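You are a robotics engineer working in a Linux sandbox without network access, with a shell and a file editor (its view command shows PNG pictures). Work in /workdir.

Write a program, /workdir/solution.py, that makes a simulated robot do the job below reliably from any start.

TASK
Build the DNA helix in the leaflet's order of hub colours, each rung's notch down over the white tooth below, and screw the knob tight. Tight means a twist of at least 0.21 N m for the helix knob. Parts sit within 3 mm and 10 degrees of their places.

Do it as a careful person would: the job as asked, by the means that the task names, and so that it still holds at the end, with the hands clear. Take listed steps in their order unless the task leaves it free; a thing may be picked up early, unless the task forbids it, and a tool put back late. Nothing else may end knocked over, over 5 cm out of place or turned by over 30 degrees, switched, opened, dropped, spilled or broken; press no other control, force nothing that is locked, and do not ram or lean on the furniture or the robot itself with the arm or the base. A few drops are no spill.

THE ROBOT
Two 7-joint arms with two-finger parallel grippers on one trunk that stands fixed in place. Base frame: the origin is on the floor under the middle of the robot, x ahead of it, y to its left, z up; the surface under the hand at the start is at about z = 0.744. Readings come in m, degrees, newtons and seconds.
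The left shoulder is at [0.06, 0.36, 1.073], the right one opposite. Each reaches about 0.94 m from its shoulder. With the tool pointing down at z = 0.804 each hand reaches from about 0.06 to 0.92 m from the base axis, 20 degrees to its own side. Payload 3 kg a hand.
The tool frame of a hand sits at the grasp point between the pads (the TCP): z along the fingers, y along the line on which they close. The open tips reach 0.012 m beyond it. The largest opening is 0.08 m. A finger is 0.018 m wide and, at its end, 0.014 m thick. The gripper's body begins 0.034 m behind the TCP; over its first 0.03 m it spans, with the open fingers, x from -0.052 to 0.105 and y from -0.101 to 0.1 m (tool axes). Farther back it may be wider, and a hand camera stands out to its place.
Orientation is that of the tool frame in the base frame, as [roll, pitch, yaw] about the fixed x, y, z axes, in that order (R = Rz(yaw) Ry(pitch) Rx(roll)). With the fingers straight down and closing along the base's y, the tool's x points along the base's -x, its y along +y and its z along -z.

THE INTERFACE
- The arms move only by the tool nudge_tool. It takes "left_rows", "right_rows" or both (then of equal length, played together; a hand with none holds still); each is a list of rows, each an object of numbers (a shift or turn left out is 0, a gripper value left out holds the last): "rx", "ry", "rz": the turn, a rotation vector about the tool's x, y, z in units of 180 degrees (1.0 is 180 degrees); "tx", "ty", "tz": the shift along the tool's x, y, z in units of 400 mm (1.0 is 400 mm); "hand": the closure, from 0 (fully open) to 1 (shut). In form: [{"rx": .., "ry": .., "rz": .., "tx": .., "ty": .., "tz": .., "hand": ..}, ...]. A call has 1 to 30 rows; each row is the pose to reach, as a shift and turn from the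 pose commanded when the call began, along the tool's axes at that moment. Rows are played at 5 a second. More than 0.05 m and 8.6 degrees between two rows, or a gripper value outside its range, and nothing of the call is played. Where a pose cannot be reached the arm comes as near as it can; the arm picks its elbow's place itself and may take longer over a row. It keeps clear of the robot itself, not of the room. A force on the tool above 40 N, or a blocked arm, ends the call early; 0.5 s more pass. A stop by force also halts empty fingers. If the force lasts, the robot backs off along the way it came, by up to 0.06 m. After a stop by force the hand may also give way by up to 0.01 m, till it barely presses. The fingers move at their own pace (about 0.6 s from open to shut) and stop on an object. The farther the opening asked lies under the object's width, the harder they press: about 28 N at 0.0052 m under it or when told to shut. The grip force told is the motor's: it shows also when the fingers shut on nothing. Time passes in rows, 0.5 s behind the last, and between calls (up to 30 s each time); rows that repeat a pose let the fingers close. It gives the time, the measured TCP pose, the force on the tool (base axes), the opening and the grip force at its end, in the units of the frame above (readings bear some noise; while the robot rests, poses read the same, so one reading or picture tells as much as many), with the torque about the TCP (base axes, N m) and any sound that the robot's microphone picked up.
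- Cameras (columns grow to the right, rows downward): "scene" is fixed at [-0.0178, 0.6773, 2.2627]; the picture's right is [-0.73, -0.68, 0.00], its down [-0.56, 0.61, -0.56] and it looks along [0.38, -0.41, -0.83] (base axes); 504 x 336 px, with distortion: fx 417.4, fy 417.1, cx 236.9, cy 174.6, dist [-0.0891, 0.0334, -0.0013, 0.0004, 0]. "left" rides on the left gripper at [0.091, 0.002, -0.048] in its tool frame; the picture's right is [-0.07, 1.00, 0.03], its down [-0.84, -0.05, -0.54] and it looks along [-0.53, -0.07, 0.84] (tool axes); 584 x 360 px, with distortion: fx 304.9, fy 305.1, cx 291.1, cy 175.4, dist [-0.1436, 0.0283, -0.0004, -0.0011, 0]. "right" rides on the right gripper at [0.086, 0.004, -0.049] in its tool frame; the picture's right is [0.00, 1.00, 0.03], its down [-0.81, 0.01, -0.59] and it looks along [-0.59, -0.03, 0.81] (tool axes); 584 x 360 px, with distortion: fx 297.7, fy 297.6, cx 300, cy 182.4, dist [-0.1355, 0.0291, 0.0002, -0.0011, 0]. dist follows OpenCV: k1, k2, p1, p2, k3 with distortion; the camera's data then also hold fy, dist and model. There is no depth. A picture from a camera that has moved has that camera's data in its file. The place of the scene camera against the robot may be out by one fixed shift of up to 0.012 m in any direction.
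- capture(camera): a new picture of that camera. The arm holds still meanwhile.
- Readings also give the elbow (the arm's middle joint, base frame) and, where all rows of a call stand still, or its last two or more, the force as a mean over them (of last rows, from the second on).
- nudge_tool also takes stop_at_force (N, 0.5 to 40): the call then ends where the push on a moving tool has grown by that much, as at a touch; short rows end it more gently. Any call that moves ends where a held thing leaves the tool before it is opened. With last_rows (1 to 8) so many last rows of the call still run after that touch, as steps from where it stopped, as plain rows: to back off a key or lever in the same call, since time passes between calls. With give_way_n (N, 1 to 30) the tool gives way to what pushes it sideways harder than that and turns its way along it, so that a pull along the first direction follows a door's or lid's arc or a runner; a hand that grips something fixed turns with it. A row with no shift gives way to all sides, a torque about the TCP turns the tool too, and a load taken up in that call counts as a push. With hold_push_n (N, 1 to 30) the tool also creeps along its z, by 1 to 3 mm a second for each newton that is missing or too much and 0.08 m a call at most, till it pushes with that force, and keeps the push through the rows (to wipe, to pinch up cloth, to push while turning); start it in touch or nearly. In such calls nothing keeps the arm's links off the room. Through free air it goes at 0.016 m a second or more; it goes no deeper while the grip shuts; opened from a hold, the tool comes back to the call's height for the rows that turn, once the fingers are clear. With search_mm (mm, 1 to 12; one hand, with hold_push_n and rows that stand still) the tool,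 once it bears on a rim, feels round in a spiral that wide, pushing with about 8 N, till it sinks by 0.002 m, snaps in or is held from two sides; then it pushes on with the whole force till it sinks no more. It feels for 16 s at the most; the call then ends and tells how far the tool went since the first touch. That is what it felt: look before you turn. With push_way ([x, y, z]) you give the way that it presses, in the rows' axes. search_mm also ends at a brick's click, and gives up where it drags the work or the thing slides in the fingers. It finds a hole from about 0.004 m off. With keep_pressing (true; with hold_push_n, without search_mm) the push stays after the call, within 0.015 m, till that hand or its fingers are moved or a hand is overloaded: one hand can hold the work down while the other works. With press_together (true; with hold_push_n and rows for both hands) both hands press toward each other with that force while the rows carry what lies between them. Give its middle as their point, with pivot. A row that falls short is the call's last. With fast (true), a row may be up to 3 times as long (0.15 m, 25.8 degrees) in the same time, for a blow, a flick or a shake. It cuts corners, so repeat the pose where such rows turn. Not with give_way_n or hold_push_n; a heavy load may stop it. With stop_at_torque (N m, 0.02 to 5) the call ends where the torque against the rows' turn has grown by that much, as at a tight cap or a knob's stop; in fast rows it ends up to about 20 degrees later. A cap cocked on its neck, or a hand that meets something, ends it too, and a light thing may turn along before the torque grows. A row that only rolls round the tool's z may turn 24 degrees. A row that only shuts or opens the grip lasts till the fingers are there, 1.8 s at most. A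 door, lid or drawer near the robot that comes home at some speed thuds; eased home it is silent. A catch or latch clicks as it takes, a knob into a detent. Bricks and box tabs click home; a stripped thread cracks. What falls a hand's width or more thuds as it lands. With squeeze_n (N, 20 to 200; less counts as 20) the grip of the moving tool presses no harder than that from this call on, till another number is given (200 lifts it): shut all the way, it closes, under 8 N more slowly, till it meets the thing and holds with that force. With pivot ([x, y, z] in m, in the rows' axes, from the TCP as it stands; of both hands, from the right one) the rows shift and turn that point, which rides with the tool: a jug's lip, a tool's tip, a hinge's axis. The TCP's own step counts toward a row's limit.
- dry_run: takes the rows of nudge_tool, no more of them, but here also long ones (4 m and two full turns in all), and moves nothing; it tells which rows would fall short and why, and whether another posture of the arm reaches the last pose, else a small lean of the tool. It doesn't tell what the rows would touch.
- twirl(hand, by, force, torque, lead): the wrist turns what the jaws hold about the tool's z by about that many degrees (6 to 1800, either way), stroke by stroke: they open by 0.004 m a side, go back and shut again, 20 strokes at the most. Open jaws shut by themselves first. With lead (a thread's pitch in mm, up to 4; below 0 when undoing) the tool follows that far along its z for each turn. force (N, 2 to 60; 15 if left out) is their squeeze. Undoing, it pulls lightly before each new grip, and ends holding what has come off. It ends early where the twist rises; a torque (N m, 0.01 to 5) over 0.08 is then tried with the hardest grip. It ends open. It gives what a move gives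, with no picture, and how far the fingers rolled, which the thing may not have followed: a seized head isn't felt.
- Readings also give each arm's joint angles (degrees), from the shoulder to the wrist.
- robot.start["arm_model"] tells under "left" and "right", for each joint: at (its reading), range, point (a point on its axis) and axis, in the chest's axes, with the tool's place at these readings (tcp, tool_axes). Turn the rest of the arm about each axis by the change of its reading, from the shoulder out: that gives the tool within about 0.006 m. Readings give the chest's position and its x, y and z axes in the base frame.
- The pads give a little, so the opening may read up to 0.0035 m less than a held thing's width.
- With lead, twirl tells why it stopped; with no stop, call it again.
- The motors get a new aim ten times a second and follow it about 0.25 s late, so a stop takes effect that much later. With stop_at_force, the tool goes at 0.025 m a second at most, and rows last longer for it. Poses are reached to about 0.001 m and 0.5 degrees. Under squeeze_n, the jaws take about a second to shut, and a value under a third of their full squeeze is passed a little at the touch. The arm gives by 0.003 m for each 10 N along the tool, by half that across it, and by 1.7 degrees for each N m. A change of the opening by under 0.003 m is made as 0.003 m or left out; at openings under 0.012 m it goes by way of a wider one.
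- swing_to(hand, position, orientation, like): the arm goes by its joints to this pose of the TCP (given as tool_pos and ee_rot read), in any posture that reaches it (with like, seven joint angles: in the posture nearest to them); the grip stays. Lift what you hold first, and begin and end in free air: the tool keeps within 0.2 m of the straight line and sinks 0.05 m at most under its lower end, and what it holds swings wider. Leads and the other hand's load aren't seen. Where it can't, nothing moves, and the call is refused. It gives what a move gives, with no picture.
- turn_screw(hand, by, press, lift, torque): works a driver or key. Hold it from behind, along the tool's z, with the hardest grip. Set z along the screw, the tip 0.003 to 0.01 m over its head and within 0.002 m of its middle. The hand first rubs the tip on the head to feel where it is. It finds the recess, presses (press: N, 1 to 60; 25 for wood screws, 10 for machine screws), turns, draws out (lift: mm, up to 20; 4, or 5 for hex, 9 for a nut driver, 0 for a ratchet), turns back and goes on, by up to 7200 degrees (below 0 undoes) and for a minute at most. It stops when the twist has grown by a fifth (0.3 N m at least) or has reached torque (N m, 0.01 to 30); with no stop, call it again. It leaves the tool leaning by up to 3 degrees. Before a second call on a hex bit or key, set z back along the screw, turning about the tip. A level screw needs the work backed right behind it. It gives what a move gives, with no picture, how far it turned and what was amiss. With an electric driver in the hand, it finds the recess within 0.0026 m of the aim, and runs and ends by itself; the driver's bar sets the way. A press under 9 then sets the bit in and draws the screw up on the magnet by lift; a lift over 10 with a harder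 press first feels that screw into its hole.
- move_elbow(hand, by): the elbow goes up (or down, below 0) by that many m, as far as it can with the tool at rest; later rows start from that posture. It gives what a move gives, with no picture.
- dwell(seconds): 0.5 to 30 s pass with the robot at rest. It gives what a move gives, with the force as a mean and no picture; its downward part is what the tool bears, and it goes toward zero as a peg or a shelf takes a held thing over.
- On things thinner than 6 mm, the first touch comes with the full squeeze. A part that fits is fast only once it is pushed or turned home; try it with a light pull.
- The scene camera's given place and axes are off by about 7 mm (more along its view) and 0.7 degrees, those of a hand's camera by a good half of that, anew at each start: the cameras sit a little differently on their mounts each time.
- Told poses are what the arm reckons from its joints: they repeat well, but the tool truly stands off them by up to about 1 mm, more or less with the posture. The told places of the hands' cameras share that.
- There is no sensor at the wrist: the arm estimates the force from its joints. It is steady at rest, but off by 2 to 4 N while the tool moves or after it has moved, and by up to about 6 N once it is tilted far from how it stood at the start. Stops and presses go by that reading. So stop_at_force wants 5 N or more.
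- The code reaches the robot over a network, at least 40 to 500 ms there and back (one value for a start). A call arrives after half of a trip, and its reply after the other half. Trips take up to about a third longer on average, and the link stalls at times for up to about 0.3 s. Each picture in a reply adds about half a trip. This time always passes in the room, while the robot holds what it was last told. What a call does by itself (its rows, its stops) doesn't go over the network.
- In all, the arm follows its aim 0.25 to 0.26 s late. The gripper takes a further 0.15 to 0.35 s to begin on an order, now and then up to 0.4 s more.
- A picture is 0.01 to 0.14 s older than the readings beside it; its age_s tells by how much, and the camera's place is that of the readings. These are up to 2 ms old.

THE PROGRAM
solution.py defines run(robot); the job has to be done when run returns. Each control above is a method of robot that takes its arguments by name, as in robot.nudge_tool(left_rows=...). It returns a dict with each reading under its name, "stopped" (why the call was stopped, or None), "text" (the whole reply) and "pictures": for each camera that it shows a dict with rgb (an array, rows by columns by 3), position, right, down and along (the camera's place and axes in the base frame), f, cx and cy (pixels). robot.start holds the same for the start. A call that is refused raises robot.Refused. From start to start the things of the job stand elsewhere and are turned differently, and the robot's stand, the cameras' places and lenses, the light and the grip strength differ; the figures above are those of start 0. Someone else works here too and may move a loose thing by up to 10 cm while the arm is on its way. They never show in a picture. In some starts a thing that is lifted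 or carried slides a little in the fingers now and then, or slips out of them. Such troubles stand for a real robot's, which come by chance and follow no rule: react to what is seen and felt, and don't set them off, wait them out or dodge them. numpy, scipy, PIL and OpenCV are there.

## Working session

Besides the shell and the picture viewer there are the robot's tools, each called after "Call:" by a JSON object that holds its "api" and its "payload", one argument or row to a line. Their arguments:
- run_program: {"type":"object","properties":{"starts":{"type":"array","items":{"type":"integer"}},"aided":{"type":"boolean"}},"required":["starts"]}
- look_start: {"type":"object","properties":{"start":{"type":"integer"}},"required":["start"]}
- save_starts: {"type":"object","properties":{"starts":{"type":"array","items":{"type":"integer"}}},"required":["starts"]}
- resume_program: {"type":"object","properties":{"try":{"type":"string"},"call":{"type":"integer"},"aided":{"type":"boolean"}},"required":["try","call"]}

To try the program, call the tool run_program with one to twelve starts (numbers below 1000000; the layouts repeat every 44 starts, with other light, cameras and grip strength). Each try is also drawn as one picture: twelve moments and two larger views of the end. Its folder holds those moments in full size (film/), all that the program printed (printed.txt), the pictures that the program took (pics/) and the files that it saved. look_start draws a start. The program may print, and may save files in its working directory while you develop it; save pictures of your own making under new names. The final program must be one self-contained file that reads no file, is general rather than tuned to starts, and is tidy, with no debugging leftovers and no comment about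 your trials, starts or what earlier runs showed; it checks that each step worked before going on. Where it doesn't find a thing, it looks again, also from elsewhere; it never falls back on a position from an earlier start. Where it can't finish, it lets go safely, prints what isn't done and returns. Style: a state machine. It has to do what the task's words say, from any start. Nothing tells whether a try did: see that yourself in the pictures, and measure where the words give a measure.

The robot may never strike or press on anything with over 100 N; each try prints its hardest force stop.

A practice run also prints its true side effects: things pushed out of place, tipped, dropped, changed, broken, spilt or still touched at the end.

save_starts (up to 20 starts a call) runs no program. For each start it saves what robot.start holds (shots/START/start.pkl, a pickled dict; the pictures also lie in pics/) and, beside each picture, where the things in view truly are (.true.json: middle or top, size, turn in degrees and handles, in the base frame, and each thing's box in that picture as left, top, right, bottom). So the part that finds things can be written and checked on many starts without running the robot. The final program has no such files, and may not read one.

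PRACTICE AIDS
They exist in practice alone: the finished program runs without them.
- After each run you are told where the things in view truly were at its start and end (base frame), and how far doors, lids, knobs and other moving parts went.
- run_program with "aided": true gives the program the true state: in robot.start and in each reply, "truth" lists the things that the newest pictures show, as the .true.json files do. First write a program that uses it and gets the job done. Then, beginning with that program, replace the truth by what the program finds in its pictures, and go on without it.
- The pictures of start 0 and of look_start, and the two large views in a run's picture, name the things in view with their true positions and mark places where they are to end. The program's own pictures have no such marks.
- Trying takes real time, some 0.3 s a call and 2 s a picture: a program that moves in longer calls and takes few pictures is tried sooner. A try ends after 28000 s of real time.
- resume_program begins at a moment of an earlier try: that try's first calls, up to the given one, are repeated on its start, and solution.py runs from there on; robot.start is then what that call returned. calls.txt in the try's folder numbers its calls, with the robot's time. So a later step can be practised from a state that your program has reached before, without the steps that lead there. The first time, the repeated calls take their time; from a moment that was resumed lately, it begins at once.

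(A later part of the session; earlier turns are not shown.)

```bash
cd /workdir && wc -l src/*.py && cat src/p4_job.py
```

```text
   200 src/p1_geometry.py
   637 src/p2_vision.py
   529 src/p3_motion.py
  1092 src/p4_job.py
  2458 total


# ---------------------------------------------------------------------------- moving about
ABOVE = 0.05
MARGINS = (0.0013, 0.0003, -0.001)


class Crew:
    """The two arms in the room: routes, viewpoints, picking up and putting down."""

    def __init__(self, robot):
        readings = dict(robot.start)
        self.arms = [Arm(robot, readings, side) for side in ("left", "right")]
        self.room = Room()
        self.missed_at, self.lost_at = [], None

    def other(self, arm):
        return self.arms[arm is self.arms[0]]

    def nearest_first(self, p):
        return sorted(self.arms, key=lambda arm: gap(arm.shoulder, p))

    def forward(self):
        """The bearing from the table's front edge to its back."""
        return bearing(self.room.leaflet().R[:, 0])

    def bare_spots(self):
        """Places on the table in front of the leaflet, the best first: roomy, near the stand,
        within both arms' easy reach, and well off the table's edge."""
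        stand, sheet = self.room.stand.p, self.room.leaflet()
        spots = sheet(level_grid(np.array([-0.45, 0.0, -HEADER_HEIGHT]), 0.16, 0.28, 0.04))
        spots = [spot for spot in map(self.room.ground, spots.reshape(-1, 3))
                 if spot[2] == self.room.table]
        obstacles = self.room.obstacles()

        def merit(spot):
            room = obstacles.distance(np.array([spot, spot + UP * 0.01])).min()
            nearest, farthest = sorted(gap(spot, arm.shoulder) for arm in self.arms)
            edgewards = max(-sheet.inverse()(spot)[0] - 0.53, 0.0)
            return (4 * min(room, 0.1) - gap(spot, stand) - 6 * edgewards
                    - 3 * max(farthest - 0.68, 0.0) - max(0.5 - nearest, 0.0))

        return sorted(spots, key=merit, reverse=True)

    def route(self, arm, goal, leeway=0.04):
        """The cheapest free way to the goal by way of a few raised poses, with this leeway to
        the other arm; None if there is none. With a load, height costs more. The wrist may pass
        straight only on an upright stretch, and from an end that has no room to spare the way
        has to lead outwards."""
        obstacles, start, load = self.room.obstacles(), arm.aim, arm.load()
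        ends = min(obstacles.clearance(arm, pose, arm.opening, load) for pose in (start, goal))
        wanted = min(0.015, ends - 0.001)
        apart = min(leeway, arm.apart(start, self.other(arm)) - 0.002)
        spare = min(0.0, arm.spare_reach(start)) - 0.004
        front = self.room.stand.p - heading(self.forward()) * 0.22 if self.room.stand else goal.p
        vias = [start, goal, Pose(front, (start.yaw + goal.yaw) / 2, (start.tilt + goal.tilt) / 2)]
        for end in (start, goal):
            vias += [end.shifted(unit(arm.shoulder - end.p) * 0.12), replace(end, tilt=0.0)]
        nodes = [goal] + [via.at_height(self.room.table + height) for via in vias
                          for height in (0.07, 0.14, 0.25, 0.33)]

        def passable(pose):
            aside = min(gap(pose.p, start.p), gap(pose.p, goal.p))
            needed = max(wanted, min(wanted + 0.2 * aside, 0.002))
            return (arm.reaches(pose, spare, -np.inf if aside < 1e-6 else EASY_BEND - 2.0)
                    and arm.apart(pose, self.other(arm)) >= apart
                    and obstacles.clearance(arm, pose, arm.opening, load) >= needed)

        queue, done, serial = [(0.0, 0, 0.0, [start])], set(), count(1)
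        while queue:
            _, _, cost, path = heappop(queue)
            here = path[-1]
            if here in done:
                continue
            if len(path) > 1 and not all(map(passable, path[-2].towards(here, 0.015, 7))):
                continue
            if here is goal:
                return path[1:]
            done.add(here)
            for node in nodes:
                height = (here.p[2] + node.p[2]) / 2 - self.room.table
                toll = 1 + 10 * height * arm.holds()
                more = cost + 0.02 + np.linalg.norm(node.p - here.p) * toll
                heappush(queue, (more + np.linalg.norm(goal.p - node.p), next(serial), more,
                                 path + [node]))
        return None

    def follow_route(self, arm, goal, within):
        """If the other arm is in the way it is parked, or else passed more closely."""
        other = self.other(arm)
        path = self.route(arm, goal)
        if path is None and other.held is None and other.miss(self.parking(other)) > 0.02:
            back = self.route(other, self.parking(other))
            if back:
                other.move(*back, within=0.01)
                path = self.route(arm, goal)
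        path = path or self.route(arm, goal, 0.025) or self.route(arm, goal, 0.01)
        if path is None:
            raise Trouble(f"no free way for the {arm.side} hand")
        arm.move(*path, step=0.04 if arm.held is None else 0.025, within=within)

    def travel(self, arm, goal, within=0.004):
        other = self.other(arm)
        if other.held is None and arm.held is None and arm.apart(goal, other) < 0.08:
            self.park(other)
        try:
            self.follow_route(arm, goal, within)
        except Stuck:
            self.untangle(arm)
            self.follow_route(arm, goal, within)
        arm.raise_elbow()

    def parking(self, arm):
        return Pose(np.array([0.38, 0.45 * arm.sign, self.room.table + 0.33]), 0.0)

    def park(self, arm):
        if arm.miss(self.parking(arm)) > 0.02:
            self.travel(arm, self.parking(arm), within=0.01)
        if arm.wound_up():
            self.untangle(arm)

    def untangle(self, arm):
        """Lifts the stiff arm from the shoulder till it is over everything, and swings it home."""
        parking, out = self.parking(arm), arm.aim.p - arm.shoulder
        lift = max(parking.p[2] - arm.aim.p[2], 0.0)
        swing = Rotation.from_rotvec(unit(np.cross(out, UP)) * 1.5 * lift / np.linalg.norm(out))
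        high = Frame(swing.as_matrix() @ arm.aim.frame.R, arm.aim.p + UP * lift)
        self.follow_route(arm, Pose.of(high, arm.aim.yaw), within=0.06)
        arm.swing(parking)

    def vantages(self, arm, target, stances):
        """Yields those of the stances (distance, yaw, tilt) that the arm can take, as poses
        from which nothing stands before the target."""
        obstacles = self.room.obstacles()
        for distance, yaw, tilt in stances:
            pose = arm.facing(target, distance, yaw, tilt)
            eye = pose.frame(arm.mount.p)
            sight = np.linspace(eye, target + unit(eye - target) * 0.09, 25)
            if (arm.reaches(pose, 0.01) and abs(eye[1] - self.room.stand.p[1]) < 0.52
                    and obstacles.clearance(arm, pose, OPEN) > 0.02
                    and obstacles.distance(sight).min() > 0.004):
                yield pose

    def look(self, arm, target, distances, turn=0.0, tilts=(0.0, 12.0, 25.0)):
        """Takes the camera to a good place, looking about this far round from straight out
        of the shoulder, and returns its shot; None if there is no such place."""
        yaw = bearing(target - arm.shoulder) + turn
        stances = [(distance, yaw + more, tilt) for more in (0, -20, 20) for distance in distances
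                   for tilt in tilts]
        pose = next(self.vantages(arm, target, stances), None)
        if pose is None:
            return None
        self.travel(arm, pose)
        self.open_hand(arm)
        return arm.snap()

    def open_hand(self, arm):
        if arm.opening != OPEN:
            arm.spread(OPEN)

    def can_grip(self, arm, grip, thing, obstacles, margin=MARGINS[0]):
        """Whether the hand can come straight down to this grip, and go up again. A pose that
        has failed is not tried twice."""
        pose = arm.unwound(grip.on(thing))
        tips = pose.p[2] - np.abs(pose.frame.R[2]) @ (0.009, 0.0, 0.012)
        other = self.other(arm)
        return (tips > self.room.table and arm.reaches(pose, 0.002)
                and all(pose.frame.offset(failed.frame) > 0.005 for failed in arm.failed_poses)
                and all(obstacles.clearance(arm, pose.shifted(UP * rise), grip.opening) > margin
                        for rise in (0.0, 0.012, 0.025, ABOVE))
                and not self.room.wall_between(pose, grip.opening)
                and arm.apart(pose, other, self.parking(other)) > 0.07)

    def missed_before(self, place):
        """Whether a last look has missed a thing here that was then found here after all."""
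        return any(np.linalg.norm(place - missed) < 0.003 for missed in self.missed_at)

    def still_there(self, arm, thing):
        """A last look before the grip. It cannot judge a rung that lies askew."""
        if thing.roll or self.missed_before(thing.p):
            return True
        fit = fit_thing([arm.view()], parts_of(thing), placed(thing.p, thing.yaw),
                        flat_spread(0.003, 3.0))
        if fit.seen > 40 and (fit.support < 0.25 or gap(fit.frame.p, thing.p) > 0.005):
            self.missed_at.append(thing.p)
            return False
        return True

    def pick_up(self, arm, grip, thing):
        """Grips the thing, draws it from under the stack if need be, and lifts it. False if it
        is no longer where it was seen. The pose counts as failed until the fingers hold."""
        pose = arm.unwound(grip.on(thing))
        arm.failed_poses.append(pose)
        arm.spread(grip.opening)
        self.travel(arm, pose.shifted(UP * ABOVE), within=0.001)
        if not self.still_there(arm, thing):
            arm.failed_poses.pop()
            return False
        arm.move(pose.shifted(UP * 0.026), within=0.001)
        if arm.feel_to(pose) or arm.aim.p[2] - pose.p[2] < 0.0025:
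            arm.spread(0.0)
            arm.held, arm.grip = thing, grip
        if not arm.holds():
            self.let_go(arm, grip.opening)
            return False
        arm.failed_poses.pop()
        self.room.remove(thing)
        outwards = heading(bearing(thing.p - self.room.stand.p)) * self.room.overhang(thing)
        if outwards.any():
            arm.feel_to(arm.aim.shifted(outwards + UP * 0.005))
        arm.move(arm.aim.shifted(UP * ABOVE), step=0.012)
        self.check_hold(arm)
        return True

    def check_hold(self, arm):
        if not arm.holds():
            raise Trouble(f"the {arm.side} hand lost its load")

    def let_go(self, arm, opening):
        arm.spread(opening)
        arm.held = arm.grip = None
        arm.move(arm.aim.shifted(UP * ABOVE), step=0.012)

    def can_lay(self, arm, grip, thing, obstacles):
        return (obstacles.around(thing).min() > 0.028
                and arm.reaches(arm.unwound(grip.on(thing)), 0.015)
                and self.can_grip(arm, grip, thing, obstacles))

    def put_down(self, arm, target):
        """Lays the held thing down as the target says."""
        pose = arm.unwound(arm.grip.on(target))
        self.travel(arm, pose.shifted(UP * ABOVE))
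        self.check_hold(arm)
        arm.move(pose.shifted(UP * 0.015), step=0.012)
        arm.feel_to(pose, step=0.0015, force=6.0)
        self.let_go(arm, arm.grip.opening)
        self.room.add(target)

    def layings(self, arm, grip, thing, obstacles, spots=None):
        """Yields ways for the thing to lie on the bare table that suit this grip, best first."""
        for spot, turn in product(self.bare_spots()[:spots], sorted(range(-125, 126, 25), key=abs)):
            yaw = bearing(spot - arm.shoulder) + turn - grip.local.yaw
            target = replace(thing, p=spot, yaw=yaw)
            if self.can_lay(arm, grip, target, obstacles):
                yield target

    def slide_clear(self, thing):
        """Draws a thing that no grip gets at a little way towards free room and the nearer arm,
        under a light press of the shut fingers."""
        arm, obstacles = self.nearest_first(thing.p)[0], self.room.obstacles(without=thing)

        def at(shift):
            return replace(thing, p=thing.p + shift)

        def merit(shift):
            room = np.minimum(obstacles.around(at(shift)), 0.025)
            return room.min() + room.mean() - 0.4 * max(gap(at(shift).p, arm.shoulder), 0.78)

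        tightest = min(obstacles.around(thing).min(), cloud_of(thing)[0, 3]) - 0.0005
        shifts = [shift for shift in np.vstack([heading(YAWS[::4]) * way for way in (0.012, 0.03)])
                  if all(obstacles.around(at(shift * share)).min() > tightest
                         for share in (0.25, 0.5, 0.75, 1.0))]
        for shift, touch in product(sorted(shifts, key=merit, reverse=True)[:8], touches(thing)):
            if all(self.can_grip(arm, touch, way, obstacles) for way in (thing, at(shift))):
                pose = arm.unwound(touch.on(thing))
                arm.spread(0.0)
                self.travel(arm, pose.shifted(UP * ABOVE))
                arm.move(pose.shifted(UP * 0.012), step=0.012)
                arm.feel_to(pose, step=0.0015, force=6.0)
                arm.play([arm.aim] * 5 + arm.aim.towards(arm.aim.shifted(shift), 0.002, 1.0),
                         hold_push_n=6.0, push_way=(-UP @ pose.frame.R).tolist())
                arm.resume()
                arm.move(arm.aim.shifted(UP * ABOVE), step=0.012)
                return

    def rise(self, arm):
        """Takes the hand straight up till it and its load are clear of everything; an empty one
        goes higher than the rod, wherever that may stand now. A load that has caught on
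        something is let down again and left there."""
        obstacles, start = self.room.obstacles(), arm.aim
        least = 0.0 if arm.held else max(self.room.table + ROD_TOP + 0.035 - start.p[2], 0.0)
        for rise in np.arange(least, 0.3, 0.01):
            pose = start.shifted(UP * rise)
            if obstacles.clearance(arm, pose, arm.opening, arm.load()) > 0.012:
                break
        free = arm.feel_to(pose, step=0.005) and arm.reading("wrist_force")[2] > -9.0
        if arm.held and not free:
            arm.feel_to(start)
            self.let_go(arm, arm.grip.opening)

    def empty_hands(self):
        """Gets both hands clear, and lays what they hold on the table."""
        for arm in self.arms:
            arm.resume()
            if arm.held and not arm.holds():
                arm.spread(arm.grip.opening)
                arm.held = arm.grip = None
                self.lost_at = arm.aim.p
            self.rise(arm)
        for arm in self.arms:
            if arm.held:
                self.park(self.other(arm))
                target = next(self.layings(arm, arm.grip, arm.held, self.room.obstacles()), None)
                if target is None:
                    raise Trouble("there is no free place on the table")
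                self.put_down(arm, target)


# ---------------------------------------------------------------------------- the job
< truncated lines 316-803 >
...l.p[2] - room.table + 0.006)
        self.check_stand(view, rod_shows=offset is not None)
        return across, offset or 0.0

    def sight_held(self, view):
        """The held part's frame in the other hand's view, if it still sits well in the fingers."""
        placer = self.placer
        self.check_hold(placer)
        expected = placer.held_frame()
        fit = fit_thing([view], parts_of(placer.held), expected,
                        (0.004, 0.0002, 0.003, 0.3, 4.0, 0.3), placer.fingers(0.001))
        slide = expected.inverse() @ fit.frame
        if fit.support < 0.35 or np.abs(slide.p).max() > 0.004 or slide.R[2, 2] < np.cos(0.09):
            raise Trouble(f"the {placer.held.name} has slid in the fingers")
        return fit.frame

    def levelled(self, pose, held):
        """The pose, tilted about the hub so that a rung that has tipped in the fingers comes
        level. A cocked rung jams on the rod."""
        placer, sag = self.placer, np.degrees(held.R[:, 2] @ heading(pose.yaw))
        if abs(sag) < 1.6 or not self.goal.colour:
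            return pose
        local = Pose.of(held.inverse() @ placer.tool(), placer.grip.local.yaw)
        placer.grip = replace(placer.grip, local=local)
        hub = local.frame.inverse()(UP * HUB_HEIGHT / 2)
        level = replace(pose, tilt=max(pose.tilt + sag, THREADING_TILT - 2.5))
        return level.shifted(pose.frame(hub) - level.frame(hub))

    def align(self):
        """Brings the held part over the rod, going by both hands' cameras. After a false start
        it aims a little farther or shorter."""
        placer, watcher, goal = self.placer, self.other(self.placer), self.goal
        hover = self.hover(placer, placer.grip, goal)
        self.travel(placer, hover.shifted(UP * 0.02))
        placer.move(hover, step=0.01, within=0.001)
        self.check_hold(placer)
        posts = islice(self.watch_posts(placer, placer.grip, goal), 12)
        vantage = next((pose for _, pose in posts if self.route(watcher, pose)), None)
        if vantage is None:
            raise Trouble(f"the {watcher.side} hand gets no view of the rod")
        self.travel(watcher, vantage)
        shot = watcher.snap()
        held = self.sight_held(watcher.develop(shot))
        side, side_offset = self.sight_rod(watcher.develop(shot, placer.fingers(0.001)))
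        load = moved(parts_of(placer.held), placer.held_frame())
        front, front_offset = self.sight_rod(placer.view(load))
        offset = np.linalg.solve(np.array([side, front, UP]), (side_offset, front_offset, 0.0))
        beyond = heading(hover.yaw) * AIMS[self.false_starts % len(AIMS)]
        entry = self.levelled(hover, held).shifted(TRUST * (goal.p + offset - held.p) + beyond)
        self.entry = entry.at_height(self.hover(placer, placer.grip, goal).p[2])
        return State.THREAD

    def feel_in(self, start, depth, spacing, tries):
        """Takes the held part down by this depth, trying places round the start till it goes,
        or till the rod holds it back. The knob may meet its thread a little sooner."""
        placer = self.placer
        for step in SEARCH[:tries]:
            over = start.shifted(turned(start.yaw) @ (*step, 0.0) * spacing)
            placer.move(over, step=0.005)
            self.check_hold(placer)
            if (placer.feel_to(over.shifted(-UP * depth), step=0.0012, force=6.0)
                    or not self.goal.colour and start.p[2] - placer.aim.p[2] > depth - 0.004
                    or not placer.feel_to(placer.aim.at_height(start.p[2]))):
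                return True
        return False

    def thread(self):
        """Feels for the rod's tip with the held part, leads the part down, and lets go. A rung
        that catches on the tip may turn in the fingers unfelt, so the other hand looks at it. It
        also has to pass the shoulder under the rod's thread."""
        placer, goal = self.placer, self.goal
        depth = THREAD_LENGTH - (0.004 if goal.colour else 0.009)
        self.false_starts += 1
        sunk = self.feel_in(self.entry, HOVER + depth, 0.0015, 33)
        held = self.sight_held(self.other(placer).view())
        if not sunk or self.room.table + ROD_TOP - held.p[2] < depth - 0.0065:
            self.stand_measured = False
            raise Trouble(f"the {goal.name} did not go on to the rod")
        self.false_starts = 0
        placer.move(self.levelled(placer.aim, held))
        if goal.colour and self.feel_in(placer.aim, 0.009, 0.001, 11):
            sink = goal.p[2] - placer.held_frame().p[2]
            seated = replace(placer.aim, p=placer.tool().p + UP * sink)
            placer.feel_to(seated.shifted(UP * 0.008), step=0.005)
            placer.feel_to(seated, step=0.001, force=6.0)
            self.led_home = placer.holds() and placer.miss(seated) < 0.002
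        placer.spread(placer.grip.opening)
        placer.held = placer.grip = None
        placer.move(placer.aim.backed_off(0.075), step=0.012, within=0.02)
        placer.resume()
        return State.CHECK_RUNG if goal.colour else State.CHECK_KNOB

    def check_rung(self):
        """Makes sure that the newest rung sits down over the tooth. One glance will do for a
        rung that was led all the way on to another one. A rung that stays askew after it was
        turned shows where the tooth truly is."""
        room, goal = self.room, self.place_of(len(self.room.stack))
        glance, self.led_home, rung = self.led_home and room.stack, False, None
        if glance:
            self.open_hand(self.placer)
            fit = fit_threaded([self.placer.view()], goal, room.stand.p)
            if fit.support > 0.4 and fit.seen > 40 and fit.frame.p[2] - goal.p[2] < PROUD:
                rung = goal
        room.rod_taken = True
        rung = rung or find_threaded(self.views_of(goal.p), goal, room.stand.p)
        if rung is None:
            return self.not_on_rod(goal)
        turn = wrap(rung.yaw - goal.yaw)
        if rung.p[2] - goal.p[2] > PROUD or abs(turn) > (3 * ASKEW if self.misfit else ASKEW):
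            self.misfit = rung
            return State.RESEAT
        room.stand.yaw += turn - np.clip(turn, -ASKEW, ASKEW)
        room.stack.append(goal)
        room.rod_taken = self.wary = False
        self.misfit, self.patience = None, PATIENCE
        return State.FETCH

    def not_on_rod(self, goal):
        """The stand may have been moved, so this is believed only right after a survey."""
        if self.came_from not in (State.SURVEY, State.MEASURE_STAND, State.CLEAR_TIP):
            raise Trouble(f"the {goal.name} is not to be seen on the rod")
        if goal.colour and self.came_from is not State.CLEAR_TIP:
            return State.CLEAR_TIP
        self.room.rod_taken = False
        return State.FETCH

    def clear_tip(self):
        """A rung that is nowhere to be seen may hang cocked on the rod's tip. The fingers go
        down on both sides of the tip, and lightly push it on."""
        tip = self.room.stand.p + UP * ROD_TOP
        arm = self.nearest_first(tip)[0]
        pose = arm.unwound(Pose(tip, bearing(tip - arm.shoulder)))
        over = pose.shifted(UP * (HUB_HEIGHT + ABOVE))
        self.park(self.other(arm))
        arm.spread(0.014)
        self.travel(arm, over.shifted(UP * 0.02))
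        arm.move(over, within=0.001)
        arm.feel_to(pose.shifted(UP * 0.003), step=0.0012, force=6.0)
        arm.move(over, step=0.012)
        return State.CHECK_RUNG

    def reseat(self):
        """Turns a rung to its place with the fingers loosely round its bar; one that rides on
        the tooth goes to and fro, for its notch to find it. Lifting would jam it on the rod."""
        rung, goal = self.misfit, self.place_of(len(self.room.stack))
        print(f"The {rung.name} does not yet sit right.")
        turn = np.clip(wrap(goal.yaw - rung.yaw), -40.0, 40.0)
        turns = [turn + np.copysign(SLACK, turn)]
        if abs(turn) < 40.0 and rung.p[2] - goal.p[2] > PROUD:
            turns = [turn + 12, turn - 12, turn + SLACK]
        ways = [rung]
        for yaw in rung.yaw + np.array(turns):
            steps = int(abs(yaw - ways[-1].yaw) / 1.5) + 2
            ways += [replace(rung, yaw=yaw) for yaw in np.linspace(ways[-1].yaw, yaw, steps)]
        for arm, grip in product(self.nearest_first(rung.p), THREADING_GRIPS):
            poses = [arm.unwound(grip.on(way)) for way in ways]
            if all(self.can_lead(arm, grip, way, 0.002) for way in ways[::4]):
                self.park(self.other(arm))
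                arm.spread(grip.opening)
                self.travel(arm, poses[0].backed_off(0.075), within=0.001)
                if arm.feel_to(poses[0]):
                    arm.spread(0.016)
                    arm.play(poses, stop_at_force=12.0)
                    arm.spread(grip.opening)
                arm.move(arm.aim.backed_off(0.075), step=0.012)
                self.patience -= 8
                return State.CHECK_RUNG
        raise Trouble(f"no hand gets at the {rung.name}")

    # ---- the knob
    def take_knob(self, turn):
        """Brings the open fingers round the knob on the rod, with this much of the wrist's
        clockwise travel in hand beyond the middle, and feels that it is there. They take it
        high up, or they might catch the top rung's tooth and drag the rungs round."""
        goal = self.place_of(RUNG_COUNT)
        arm = self.nearest_first(goal.p)[0]
        pose = SCREWING_GRIP.on(goal).shifted(UP * (max(self.knob_gap, 0.0) + OVER_TOOTH))
        pose = replace(pose, yaw=pose.yaw - arm.twist(pose) + turn)
        self.park(self.other(arm))
        arm.spread(SCREWING_GRIP.opening)
        self.travel(arm, pose.shifted(UP * ABOVE), within=0.001)
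        there = arm.feel_to(pose) and abs(arm.spread(0.0) - SCREWING_GRIP.width) < 0.0035
        arm.spread(SCREWING_GRIP.opening)
        if not there:
            raise Trouble("the fingers do not get round the knob")
        return arm, pose

    def run_down(self):
        """Spins the knob down to just short of its seat, with a light squeeze."""
        arm, pose = self.take_knob(0.0)
        left, last_joint = 360.0 * self.knob_gap / PITCH - 60.0, arm.reading("joint angles")[-1]
        while left > 45.0:
            if arm.call("twirl", hand=arm.side, by=min(left, 1440.0), lead=1000 * PITCH, force=8):
                break
            left -= max(arm.readings["fingers rolled"], 360.0)
        # The hand may end half a turn on, and only the last joint tells which way round.
        wound = arm.sign * (arm.reading("joint angles")[-1] - last_joint)
        arm.aim = Pose.of(arm.tool(), pose.yaw + wound)
        arm.spread(SCREWING_GRIP.opening)
        arm.move(arm.aim.shifted(UP * ABOVE), pose.shifted(UP * ABOVE))
        self.patience -= 5
        return State.CHECK_KNOB

    def tighten(self):
        """One stroke with the full grip, pressing the stand on to the table. The twist is the
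        wrist's torque over what it reads with open fingers, as a mean over four small turns.
        Slipping fingers twist hard only as they climb a lobe, so each stroke begins elsewhere."""
        arm, pose = self.take_knob(60.0 - 20.0 * len(self.twists) % KNOB_LOBE)

        def stroke(**options):
            for _ in range(24):
                arm.play([replace(arm.aim, yaw=arm.aim.yaw - 5.0)] * 3, **options)
                yield arm.reading("torque")[2]

        idle = np.mean(list(stroke()))
        arm.move(pose, within=0.001)
        arm.spread(0.0)
        arm.play([arm.aim] * 8, hold_push_n=10.0)
        torques, twist = [], 0.0
        for torque in stroke(hold_push_n=10.0):
            torques.append(torque - idle)
            twist = max(twist, sum(torques[-4:]) / 4)
            slid_down = pose.p[2] - arm.tool().p[2] > 0.0045
            if twist >= SURELY_TIGHT or slid_down:
                break
        self.twists.append(twist)
        arm.spread(SCREWING_GRIP.opening)
        arm.resume()
        self.let_go(arm, OPEN)
        self.patience -= 3
        return State.CHECK_KNOB

    def sight_knob(self, arm):
        """Where this hand's camera sees the knob on the rod, with the height counted from the
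        top rung; None if it does not see the knob there."""
        goal, rung = self.place_of(RUNG_COUNT), self.place_of(RUNG_COUNT - 1)
        shots = [self.look(arm, goal.p, (0.22, 0.26, 0.3), turn, (35.0, 27.0, 20.0))
                 for turn in (-25.0, 25.0)]
        views = [arm.develop(shot) for shot in shots if shot]
        fits = [fit_outline(views, KNOB_PARTS, placed(goal.p + UP * lift),
                            (0.002, 0.002, 0.003, 0, 0, 0))
                for lift in (-0.002, 0.001, 0.004, 0.008, 0.012)]
        fit = max(fits, key=lambda fit: fit.support)
        if fit.support < 0.5:
            return None
        top = fit_outline(views, parts_of(rung), rung.frame, (0.001, 0.001, 0.003, 0, 0, 8.0),
                          moved(KNOB_PARTS, fit.frame), LONG_REACHES)
        seat = (top.frame if top.support > 0.4 else rung).p[2] + HUB_HEIGHT
        return fit.frame.p - UP * seat

    def check_knob(self):
        """Sees how far the knob stands over the top rung, and what it still needs. Weak fingers
        slip before it is surely tight; then it has to prove tight in two strokes out of three."""
        self.room.rod_taken = True
        sightings = [seen for seen in map(self.sight_knob, self.arms) if seen is not None]
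        if not sightings:
            return self.not_on_rod(self.place_of(RUNG_COUNT))
        *self.room.stand.p[:2], self.knob_gap = np.mean(sightings, axis=0).tolist()
        if self.came_from is State.THREAD:
            self.patience = PATIENCE
        if self.knob_gap > NEARLY_DOWN:
            return State.RUN_DOWN
        twist = max(self.twists[-3:], default=0.0)
        if twist < SURELY_TIGHT and sum(stroke >= TIGHT for stroke in self.twists[-3:]) < 2:
            return State.TIGHTEN
        for arm in self.arms:
            self.park(arm)
        print(f"The helix is built, and the knob took a twist of {twist:.2f} N m.")
        return State.DONE

    # ---- when something has gone wrong
    def recover(self):
        self.wary = True
        self.empty_hands()
        for arm in self.arms:
            self.park(arm)
        return State.SURVEY

    def give_up(self):
        """A load that cannot be brought to a free place is let straight down till it rests."""
        left = RUNG_COUNT - len(self.room.stack)
        print("Not done:", f"{left} rungs and the knob." if left else "the knob is not tight.")
        try:
            self.empty_hands()
        except Trouble:
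            for arm in self.arms:
                if arm.held:
                    arm.feel_to(arm.aim.at_height(self.room.table), force=6.0)
                    self.let_go(arm, arm.grip.opening)
        for arm in self.arms:
            self.park(arm)
        return State.DONE


def run(robot):
    Job(robot).run()
```

```bash
cd /workdir && cat off.py && cat mk.sh && cat res.py && tail -60 runs/052_start34/log.txt | cut -c1-220
```

```text
# offline: rebuild a Job from a pickled state
exec(open('/workdir/vt.py').read())
def _dec(v, arms=None):
    if isinstance(v, list): return [_dec(x, arms) for x in v]
    if isinstance(v, tuple) and v and isinstance(v[0], str):
        k = v[0]
        if k == 'Arm': return arms[v[1] == 'right']
        if k == 'State': return State[v[1]]
        if k == 'Frame': return Frame(v[1], v[2])
        if k == 'Pose': return Pose(*v[1:])
        if k in ('Thing', 'Grip', 'Room'): return globals()[k](**{a: _dec(b, arms) for a, b in v[1].items()})
    return v
def load_job(path):
    d = pickle.load(open(path, 'rb'))
    job = Job.__new__(Job); arms = [Arm.__new__(Arm), Arm.__new__(Arm)]
    for a, s in zip(arms, d['arms']):
        a.failed_poses = []; a.__dict__.update({k: _dec(v, arms) for k, v in s.items()}); a.readings = d['readings']
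    job.wary = False; job.lost_at = None; job.missed_at = []; job.looked_in_vain = []
    job.__dict__.update({k: _dec(v, arms) for k, v in d['job'].items()}); job.arms = arms; job.truth = d['truth']
    return job
from PIL import Image
def load_shot(job, path, opening=0.08):
    pic = json.load(open(path[:-4] + '.json')); pic['rgb'] = np.array(Image.open(path).convert('RGB'))
    arm = job.arms['right' in os.path.basename(path)]
    tool = told_frame(pic) @ arm.mount.inverse()
    return arm, (pic, moved(finger_parts(opening, 0.006), tool))
def load_view(job, path, screens=(), opening=0.08):
    arm, shot = load_shot(job, path, opening); return arm.develop(shot, screens)

def load_cap(path):
    job = load_job(path); d = pickle.load(open(path, 'rb'))
    arm = job.arms[d['hand'] == 'right']; job.who = d['who']; job.n = int(os.path.basename(path)[4:8])
    shot = (d['pic'], moved(finger_parts(float(arm.reading('opening')), 0.006), arm.tool()))
    return job, arm, shot
def caps(run, pat='*'): return sorted(glob.glob(f'/workdir/runs/{run}/cap_*_{pat}.pkl'))
def near_truth(job, p, name='helix rung'):
    T = [t for t in job.truth if t['name'] == name]
    return min(T, key=lambda t: np.linalg.norm(np.array(t['centre']) - p - UP * .009)) if T else None
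#!/bin/bash
# mk.sh [dev] : builds solution.py
cd /workdir; cat src/p1_*.py src/p2_*.py src/p3_*.py src/p4_*.py > solution.py
if [ "$1" = dev ]; then cat dev.py >> solution.py; [ -n "$2" ] && cat "$2" >> solution.py; fi
python -m py_compile solution.py && wc -l solution.py
# res.py RUN CALL STATE [extra.py]: builds a dev solution.py that goes on from a pickled state
import sys,subprocess,glob
run,call,state=sys.argv[1],int(sys.argv[2]),sys.argv[3]
import os; at=int(os.environ.get("AT",call)); f=glob.glob(f"/workdir/runs/{run}*/st_{call:04d}_{state}.pkl")[0]; call=at
blob=open(f,'rb').read()
src=open('/workdir/off.py').read(); dec=src[src.index('def _dec'):src.index('def load_job')]
code=dec+f'''
_BLOB={blob!r}
def _resumed(robot):
    d = pickle.loads(_BLOB); _T['n'] = {call}; _T['truth'] = d['truth']
    arms = [Arm.__new__(Arm), Arm.__new__(Arm)]; readings = dict(d['readings']); readings.update({{k: v for k, v in robot.start.items() if k.startswith(('left_', 'right_', 'chest'))}})
    for a, s in zip(arms, d['arms']):
        a.failed_poses = []; a.__dict__.update({{k: _dec(v, arms) for k, v in s.items()}}); a.readings = readings; a.robot = robot
    real = Crew.__init__; Crew.__init__ = lambda s, r: None
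    job = Job(robot); Crew.__init__ = real; job.missed_at = []; job.lost_at = None; job.false_starts = 0
    job.__dict__.update({{k: _dec(v, arms) for k, v in d['job'].items()}}); job.arms = arms
    return job
def _go(job): job.run(State['{state.upper()}'])
def _run(robot): _go(_resumed(robot))
'''
if len(sys.argv)>4: code+=open(sys.argv[4]).read()
open('/workdir/tmp/extra.py','w').write(code)
subprocess.run(['/workdir/mk.sh','dev','/workdir/tmp/extra.py'])
print(f.split('/')[3],call)
[738 1152s] STATE recover level 9
[739 1154s]     nudge l 2 {'stop_at_force': 8.0} [0.5553, -0.0546, 0.9587] [-179.9, 30.8, 158.1] F [-0.5, -0.6, 0.5] T [0.25, -0.17, 0.23] op 0.0115 J [50, 17, -12, 124, -29, 11, 45]  
[740 1155s]     nudge r 2 {'stop_at_force': 8.0} [0.3805, -0.4499, 1.0639] [-180.0, 0.0, -180.0] F [0.5, 1.9, 1.0] T [-0.07, 0.12, -0.03] op 0.0241 J [-18, -39, 3, 156, 2, 63, -17]  
[740 1155s] PRINT RECOVER: there is no free place on the table
[740 1155s] STATE recover level 9
[741 1156s]     nudge l 2 {'stop_at_force': 8.0} [0.5553, -0.0546, 0.9588] [-179.9, 30.8, 158.1] F [-0.5, -0.7, 0.4] T [0.26, -0.16, 0.24] op 0.0115 J [50, 17, -12, 124, -29, 11, 45]  
[742 1157s]     nudge r 2 {'stop_at_force': 8.0} [0.3805, -0.4499, 1.0639] [-180.0, 0.0, -180.0] F [0.4, 1.8, 1.1] T [-0.06, 0.12, -0.03] op 0.0241 J [-18, -39, 3, 156, 2, 63, -17]  
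[742 1157s] PRINT RECOVER: there is no free place on the table
[742 1157s] STATE recover level 9
[743 1158s]     nudge l 2 {'stop_at_force': 8.0} [0.5553, -0.0545, 0.9587] [-179.9, 30.8, 158.1] F [-0.7, -0.9, 0.5] T [0.27, -0.19, 0.24] op 0.0115 J [50, 17, -12, 124, -29, 11, 45]  
[744 1159s]     nudge r 2 {'stop_at_force': 8.0} [0.3805, -0.4499, 1.0639] [-180.0, 0.0, -180.0] F [0.4, 1.9, 1.1] T [-0.07, 0.12, -0.03] op 0.0241 J [-18, -39, 3, 156, 2, 63, -17]  
[744 1159s] PRINT RECOVER: there is no free place on the table
[744 1159s] STATE recover level 9
[745 1160s]     nudge l 2 {'stop_at_force': 8.0} [0.5553, -0.0546, 0.9588] [-179.9, 30.8, 158.1] F [-0.6, -1.0, 0.5] T [0.28, -0.18, 0.25] op 0.0115 J [50, 17, -12, 124, -29, 11, 45]  
[746 1161s]     nudge r 2 {'stop_at_force': 8.0} [0.3805, -0.4499, 1.0639] [-180.0, 0.0, -180.0] F [0.4, 1.9, 1.1] T [-0.07, 0.11, -0.03] op 0.0241 J [-18, -39, 3, 156, 2, 63, -17]  
[746 1161s] PRINT RECOVER: there is no free place on the table
[746 1161s] STATE recover level 9
[747 1162s]     nudge l 2 {'stop_at_force': 8.0} [0.5553, -0.0546, 0.9588] [-179.9, 30.8, 158.1] F [-0.5, -1.0, 0.6] T [0.27, -0.16, 0.25] op 0.0115 J [50, 17, -12, 124, -29, 11, 45]  
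[748 1163s]     nudge r 2 {'stop_at_force': 8.0} [0.3805, -0.4499, 1.0639] [-180.0, 0.0, -180.0] F [0.3, 1.9, 1.1] T [-0.07, 0.11, -0.03] op 0.0241 J [-18, -39, 3, 156, 2, 63, -17]  
[748 1163s] PRINT RECOVER: there is no free place on the table
[748 1163s] STATE recover level 9
[749 1164s]     nudge l 2 {'stop_at_force': 8.0} [0.5553, -0.0546, 0.9587] [-179.9, 30.8, 158.1] F [-0.6, -0.9, 0.5] T [0.27, -0.18, 0.25] op 0.0115 J [50, 17, -12, 124, -29, 11, 45]  
[750 1165s]     nudge r 2 {'stop_at_force': 8.0} [0.3805, -0.4499, 1.0639] [-180.0, 0.0, -180.0] F [0.3, 1.8, 1.1] T [-0.06, 0.11, -0.03] op 0.0241 J [-18, -39, 3, 156, 2, 63, -17]  
[750 1165s] PRINT RECOVER: there is no free place on the table
[750 1165s] STATE recover level 9
[751 1166s]     nudge l 2 {'stop_at_force': 8.0} [0.5553, -0.0546, 0.9587] [-179.9, 30.8, 158.1] F [-0.6, -0.7, 0.4] T [0.26, -0.18, 0.25] op 0.0115 J [50, 17, -12, 124, -29, 11, 45]  
[752 1167s]     nudge r 2 {'stop_at_force': 8.0} [0.3805, -0.4499, 1.0639] [-180.0, 0.0, -180.0] F [0.4, 1.9, 1.1] T [-0.07, 0.11, -0.03] op 0.0241 J [-18, -39, 3, 156, 2, 63, -17]  
[752 1167s] PRINT RECOVER: there is no free place on the table
[752 1167s] STATE recover level 9
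[753 1168s]     nudge l 2 {'stop_at_force': 8.0} [0.5553, -0.0546, 0.9587] [-179.9, 30.8, 158.1] F [-0.5, -0.8, 0.4] T [0.25, -0.17, 0.24] op 0.0115 J [50, 17, -12, 124, -29, 11, 45]  
[754 1170s]     nudge r 2 {'stop_at_force': 8.0} [0.3805, -0.4499, 1.0639] [-180.0, 0.0, -180.0] F [0.4, 1.9, 1.1] T [-0.07, 0.11, -0.03] op 0.0241 J [-18, -39, 3, 156, 2, 63, -17]  
[754 1170s] PRINT RECOVER: there is no free place on the table
[754 1170s] STATE recover level 9
[755 1171s]     nudge l 2 {'stop_at_force': 8.0} [0.5553, -0.0546, 0.9587] [-179.9, 30.8, 158.1] F [-0.7, -0.9, 0.4] T [0.28, -0.18, 0.25] op 0.0115 J [50, 17, -12, 124, -29, 11, 45]  
[756 1172s]     nudge r 2 {'stop_at_force': 8.0} [0.3805, -0.4499, 1.0639] [-180.0, 0.0, -180.0] F [0.4, 1.9, 1.0] T [-0.07, 0.11, -0.03] op 0.0241 J [-18, -39, 3, 156, 2, 63, -17]  
[756 1172s] PRINT RECOVER: there is no free place on the table
[756 1172s] STATE recover level 9
[757 1173s]     nudge l 2 {'stop_at_force': 8.0} [0.5553, -0.0546, 0.9587] [-179.9, 30.8, 158.1] F [-0.5, -0.7, 0.4] T [0.25, -0.16, 0.22] op 0.0115 J [50, 17, -12, 124, -29, 11, 45]  
[758 1174s]     nudge r 2 {'stop_at_force': 8.0} [0.3805, -0.4499, 1.0639] [-180.0, 0.0, -180.0] F [0.3, 1.8, 1.1] T [-0.06, 0.11, -0.03] op 0.0241 J [-18, -39, 3, 156, 2, 63, -17]  
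[758 1174s] PRINT RECOVER: there is no free place on the table
[758 1174s] STATE recover level 9
[759 1175s]     nudge l 2 {'stop_at_force': 8.0} [0.5553, -0.0546, 0.9587] [-179.9, 30.8, 158.1] F [-0.6, -0.8, 0.5] T [0.27, -0.16, 0.24] op 0.0115 J [50, 17, -12, 124, -29, 11, 45]  
[760 1176s]     nudge r 2 {'stop_at_force': 8.0} [0.3805, -0.4499, 1.0639] [-180.0, 0.0, -180.0] F [0.3, 1.9, 1.1] T [-0.07, 0.11, -0.04] op 0.0241 J [-18, -39, 3, 156, 2, 63, -17]  
[760 1176s] PRINT RECOVER: there is no free place on the table
[760 1176s] STATE recover level 9
[761 1177s]     nudge l 2 {'stop_at_force': 8.0} [0.5553, -0.0546, 0.9587] [-179.9, 30.8, 158.1] F [-0.6, -0.9, 0.4] T [0.28, -0.17, 0.25] op 0.0115 J [50, 17, -12, 124, -29, 11, 45]  
[762 1178s]     nudge r 2 {'stop_at_force': 8.0} [0.3805, -0.4499, 1.0639] [-180.0, 0.0, -180.0] F [0.3, 1.9, 1.1] T [-0.07, 0.1, -0.03] op 0.0241 J [-18, -39, 3, 156, 2, 63, -17]  
[762 1178s] PRINT RECOVER: there is no free place on the table
[762 1178s] STATE give_up level 9
[762 1178s] PRINT Not done: 1 rungs and the knob.
[763 1179s]     nudge l 2 {'stop_at_force': 8.0} [0.5553, -0.0546, 0.9587] [-179.9, 30.8, 158.1] F [-0.6, -0.7, 0.3] T [0.26, -0.18, 0.24] op 0.0115 J [50, 17, -12, 124, -29, 11, 45]  
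[764 1180s]     nudge r 2 {'stop_at_force': 8.0} [0.3805, -0.4499, 1.0639] [-180.0, 0.0, -180.0] F [0.3, 1.9, 1.1] T [-0.07, 0.11, -0.03] op 0.0241 J [-18, -39, 3, 156, 2, 63, -17]  
[765 1184s]     nudge l 30 {'stop_at_force': 6.0} [0.5562, -0.0548, 0.923] [-179.9, 31.0, 158.0] F [0.0, -1.4, 1.7] T [0.16, -0.25, 0.23] op 0.0115 J [53, 22, -16, 124, -32, 6, 48] STOP stopped in row 14 (left hand): the
[766 1185s]     nudge l 30 {'stop_at_force': 6.0} [0.5562, -0.0548, 0.923] [-179.9, 31.0, 158.1] F [-0.7, -1.2, 1.4] T [0.19, -0.28, 0.23] op 0.0115 J [53, 22, -16, 124, -32, 6, 48] STOP stopped in row 5 (left hand): the
[767 1186s]     nudge l 1 {} [0.5551, -0.0542, 0.9232] [-179.9, 31.0, 158.1] F [-0.4, -1.0, -0.4] T [0.19, -0.16, 0.25] op 0.0266 J [53, 22, -16, 124, -32, 6, 49]  
[768 1187s]     nudge l 1 {} [0.5552, -0.0542, 0.9232] [-179.9, 31.0, 158.1] F [-0.2, -0.6, -0.4] T [0.15, -0.13, 0.22] op 0.0266 J [53, 22, -16, 124, -32, 6, 49]  
[769 1189s]     nudge l 6 {} [0.5549, -0.0542, 0.9732] [-179.9, 31.0, 158.1] F [1.2, 0.3, 1.4] T [0.05, 0.02, 0.08] op 0.0266 J [50, 15, -12, 125, -28, 12, 44]  
[770 1192s]     nudge l 15 {} [0.3807, 0.4504, 1.0654] [179.9, -0.1, 179.7] F [2.2, -0.1, 0.4] T [0.14, -0.03, 0.31] op 0.0266 J [19, -46, -32, 154, -24, 68, 5]  
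[771 1194s]     move_ l 0 {'hand': 'left', 'by': 0.3} [0.381, 0.4503, 1.0655] [179.8, -0.1, 179.7] F [1.7, -0.1, 2.4] T [0.07, -0.1, 0.22] op 0.0266 J [-4, -40, -10, 155, -8, 64, -10]  
[771 1194s] END cpu 63 MB 225
```

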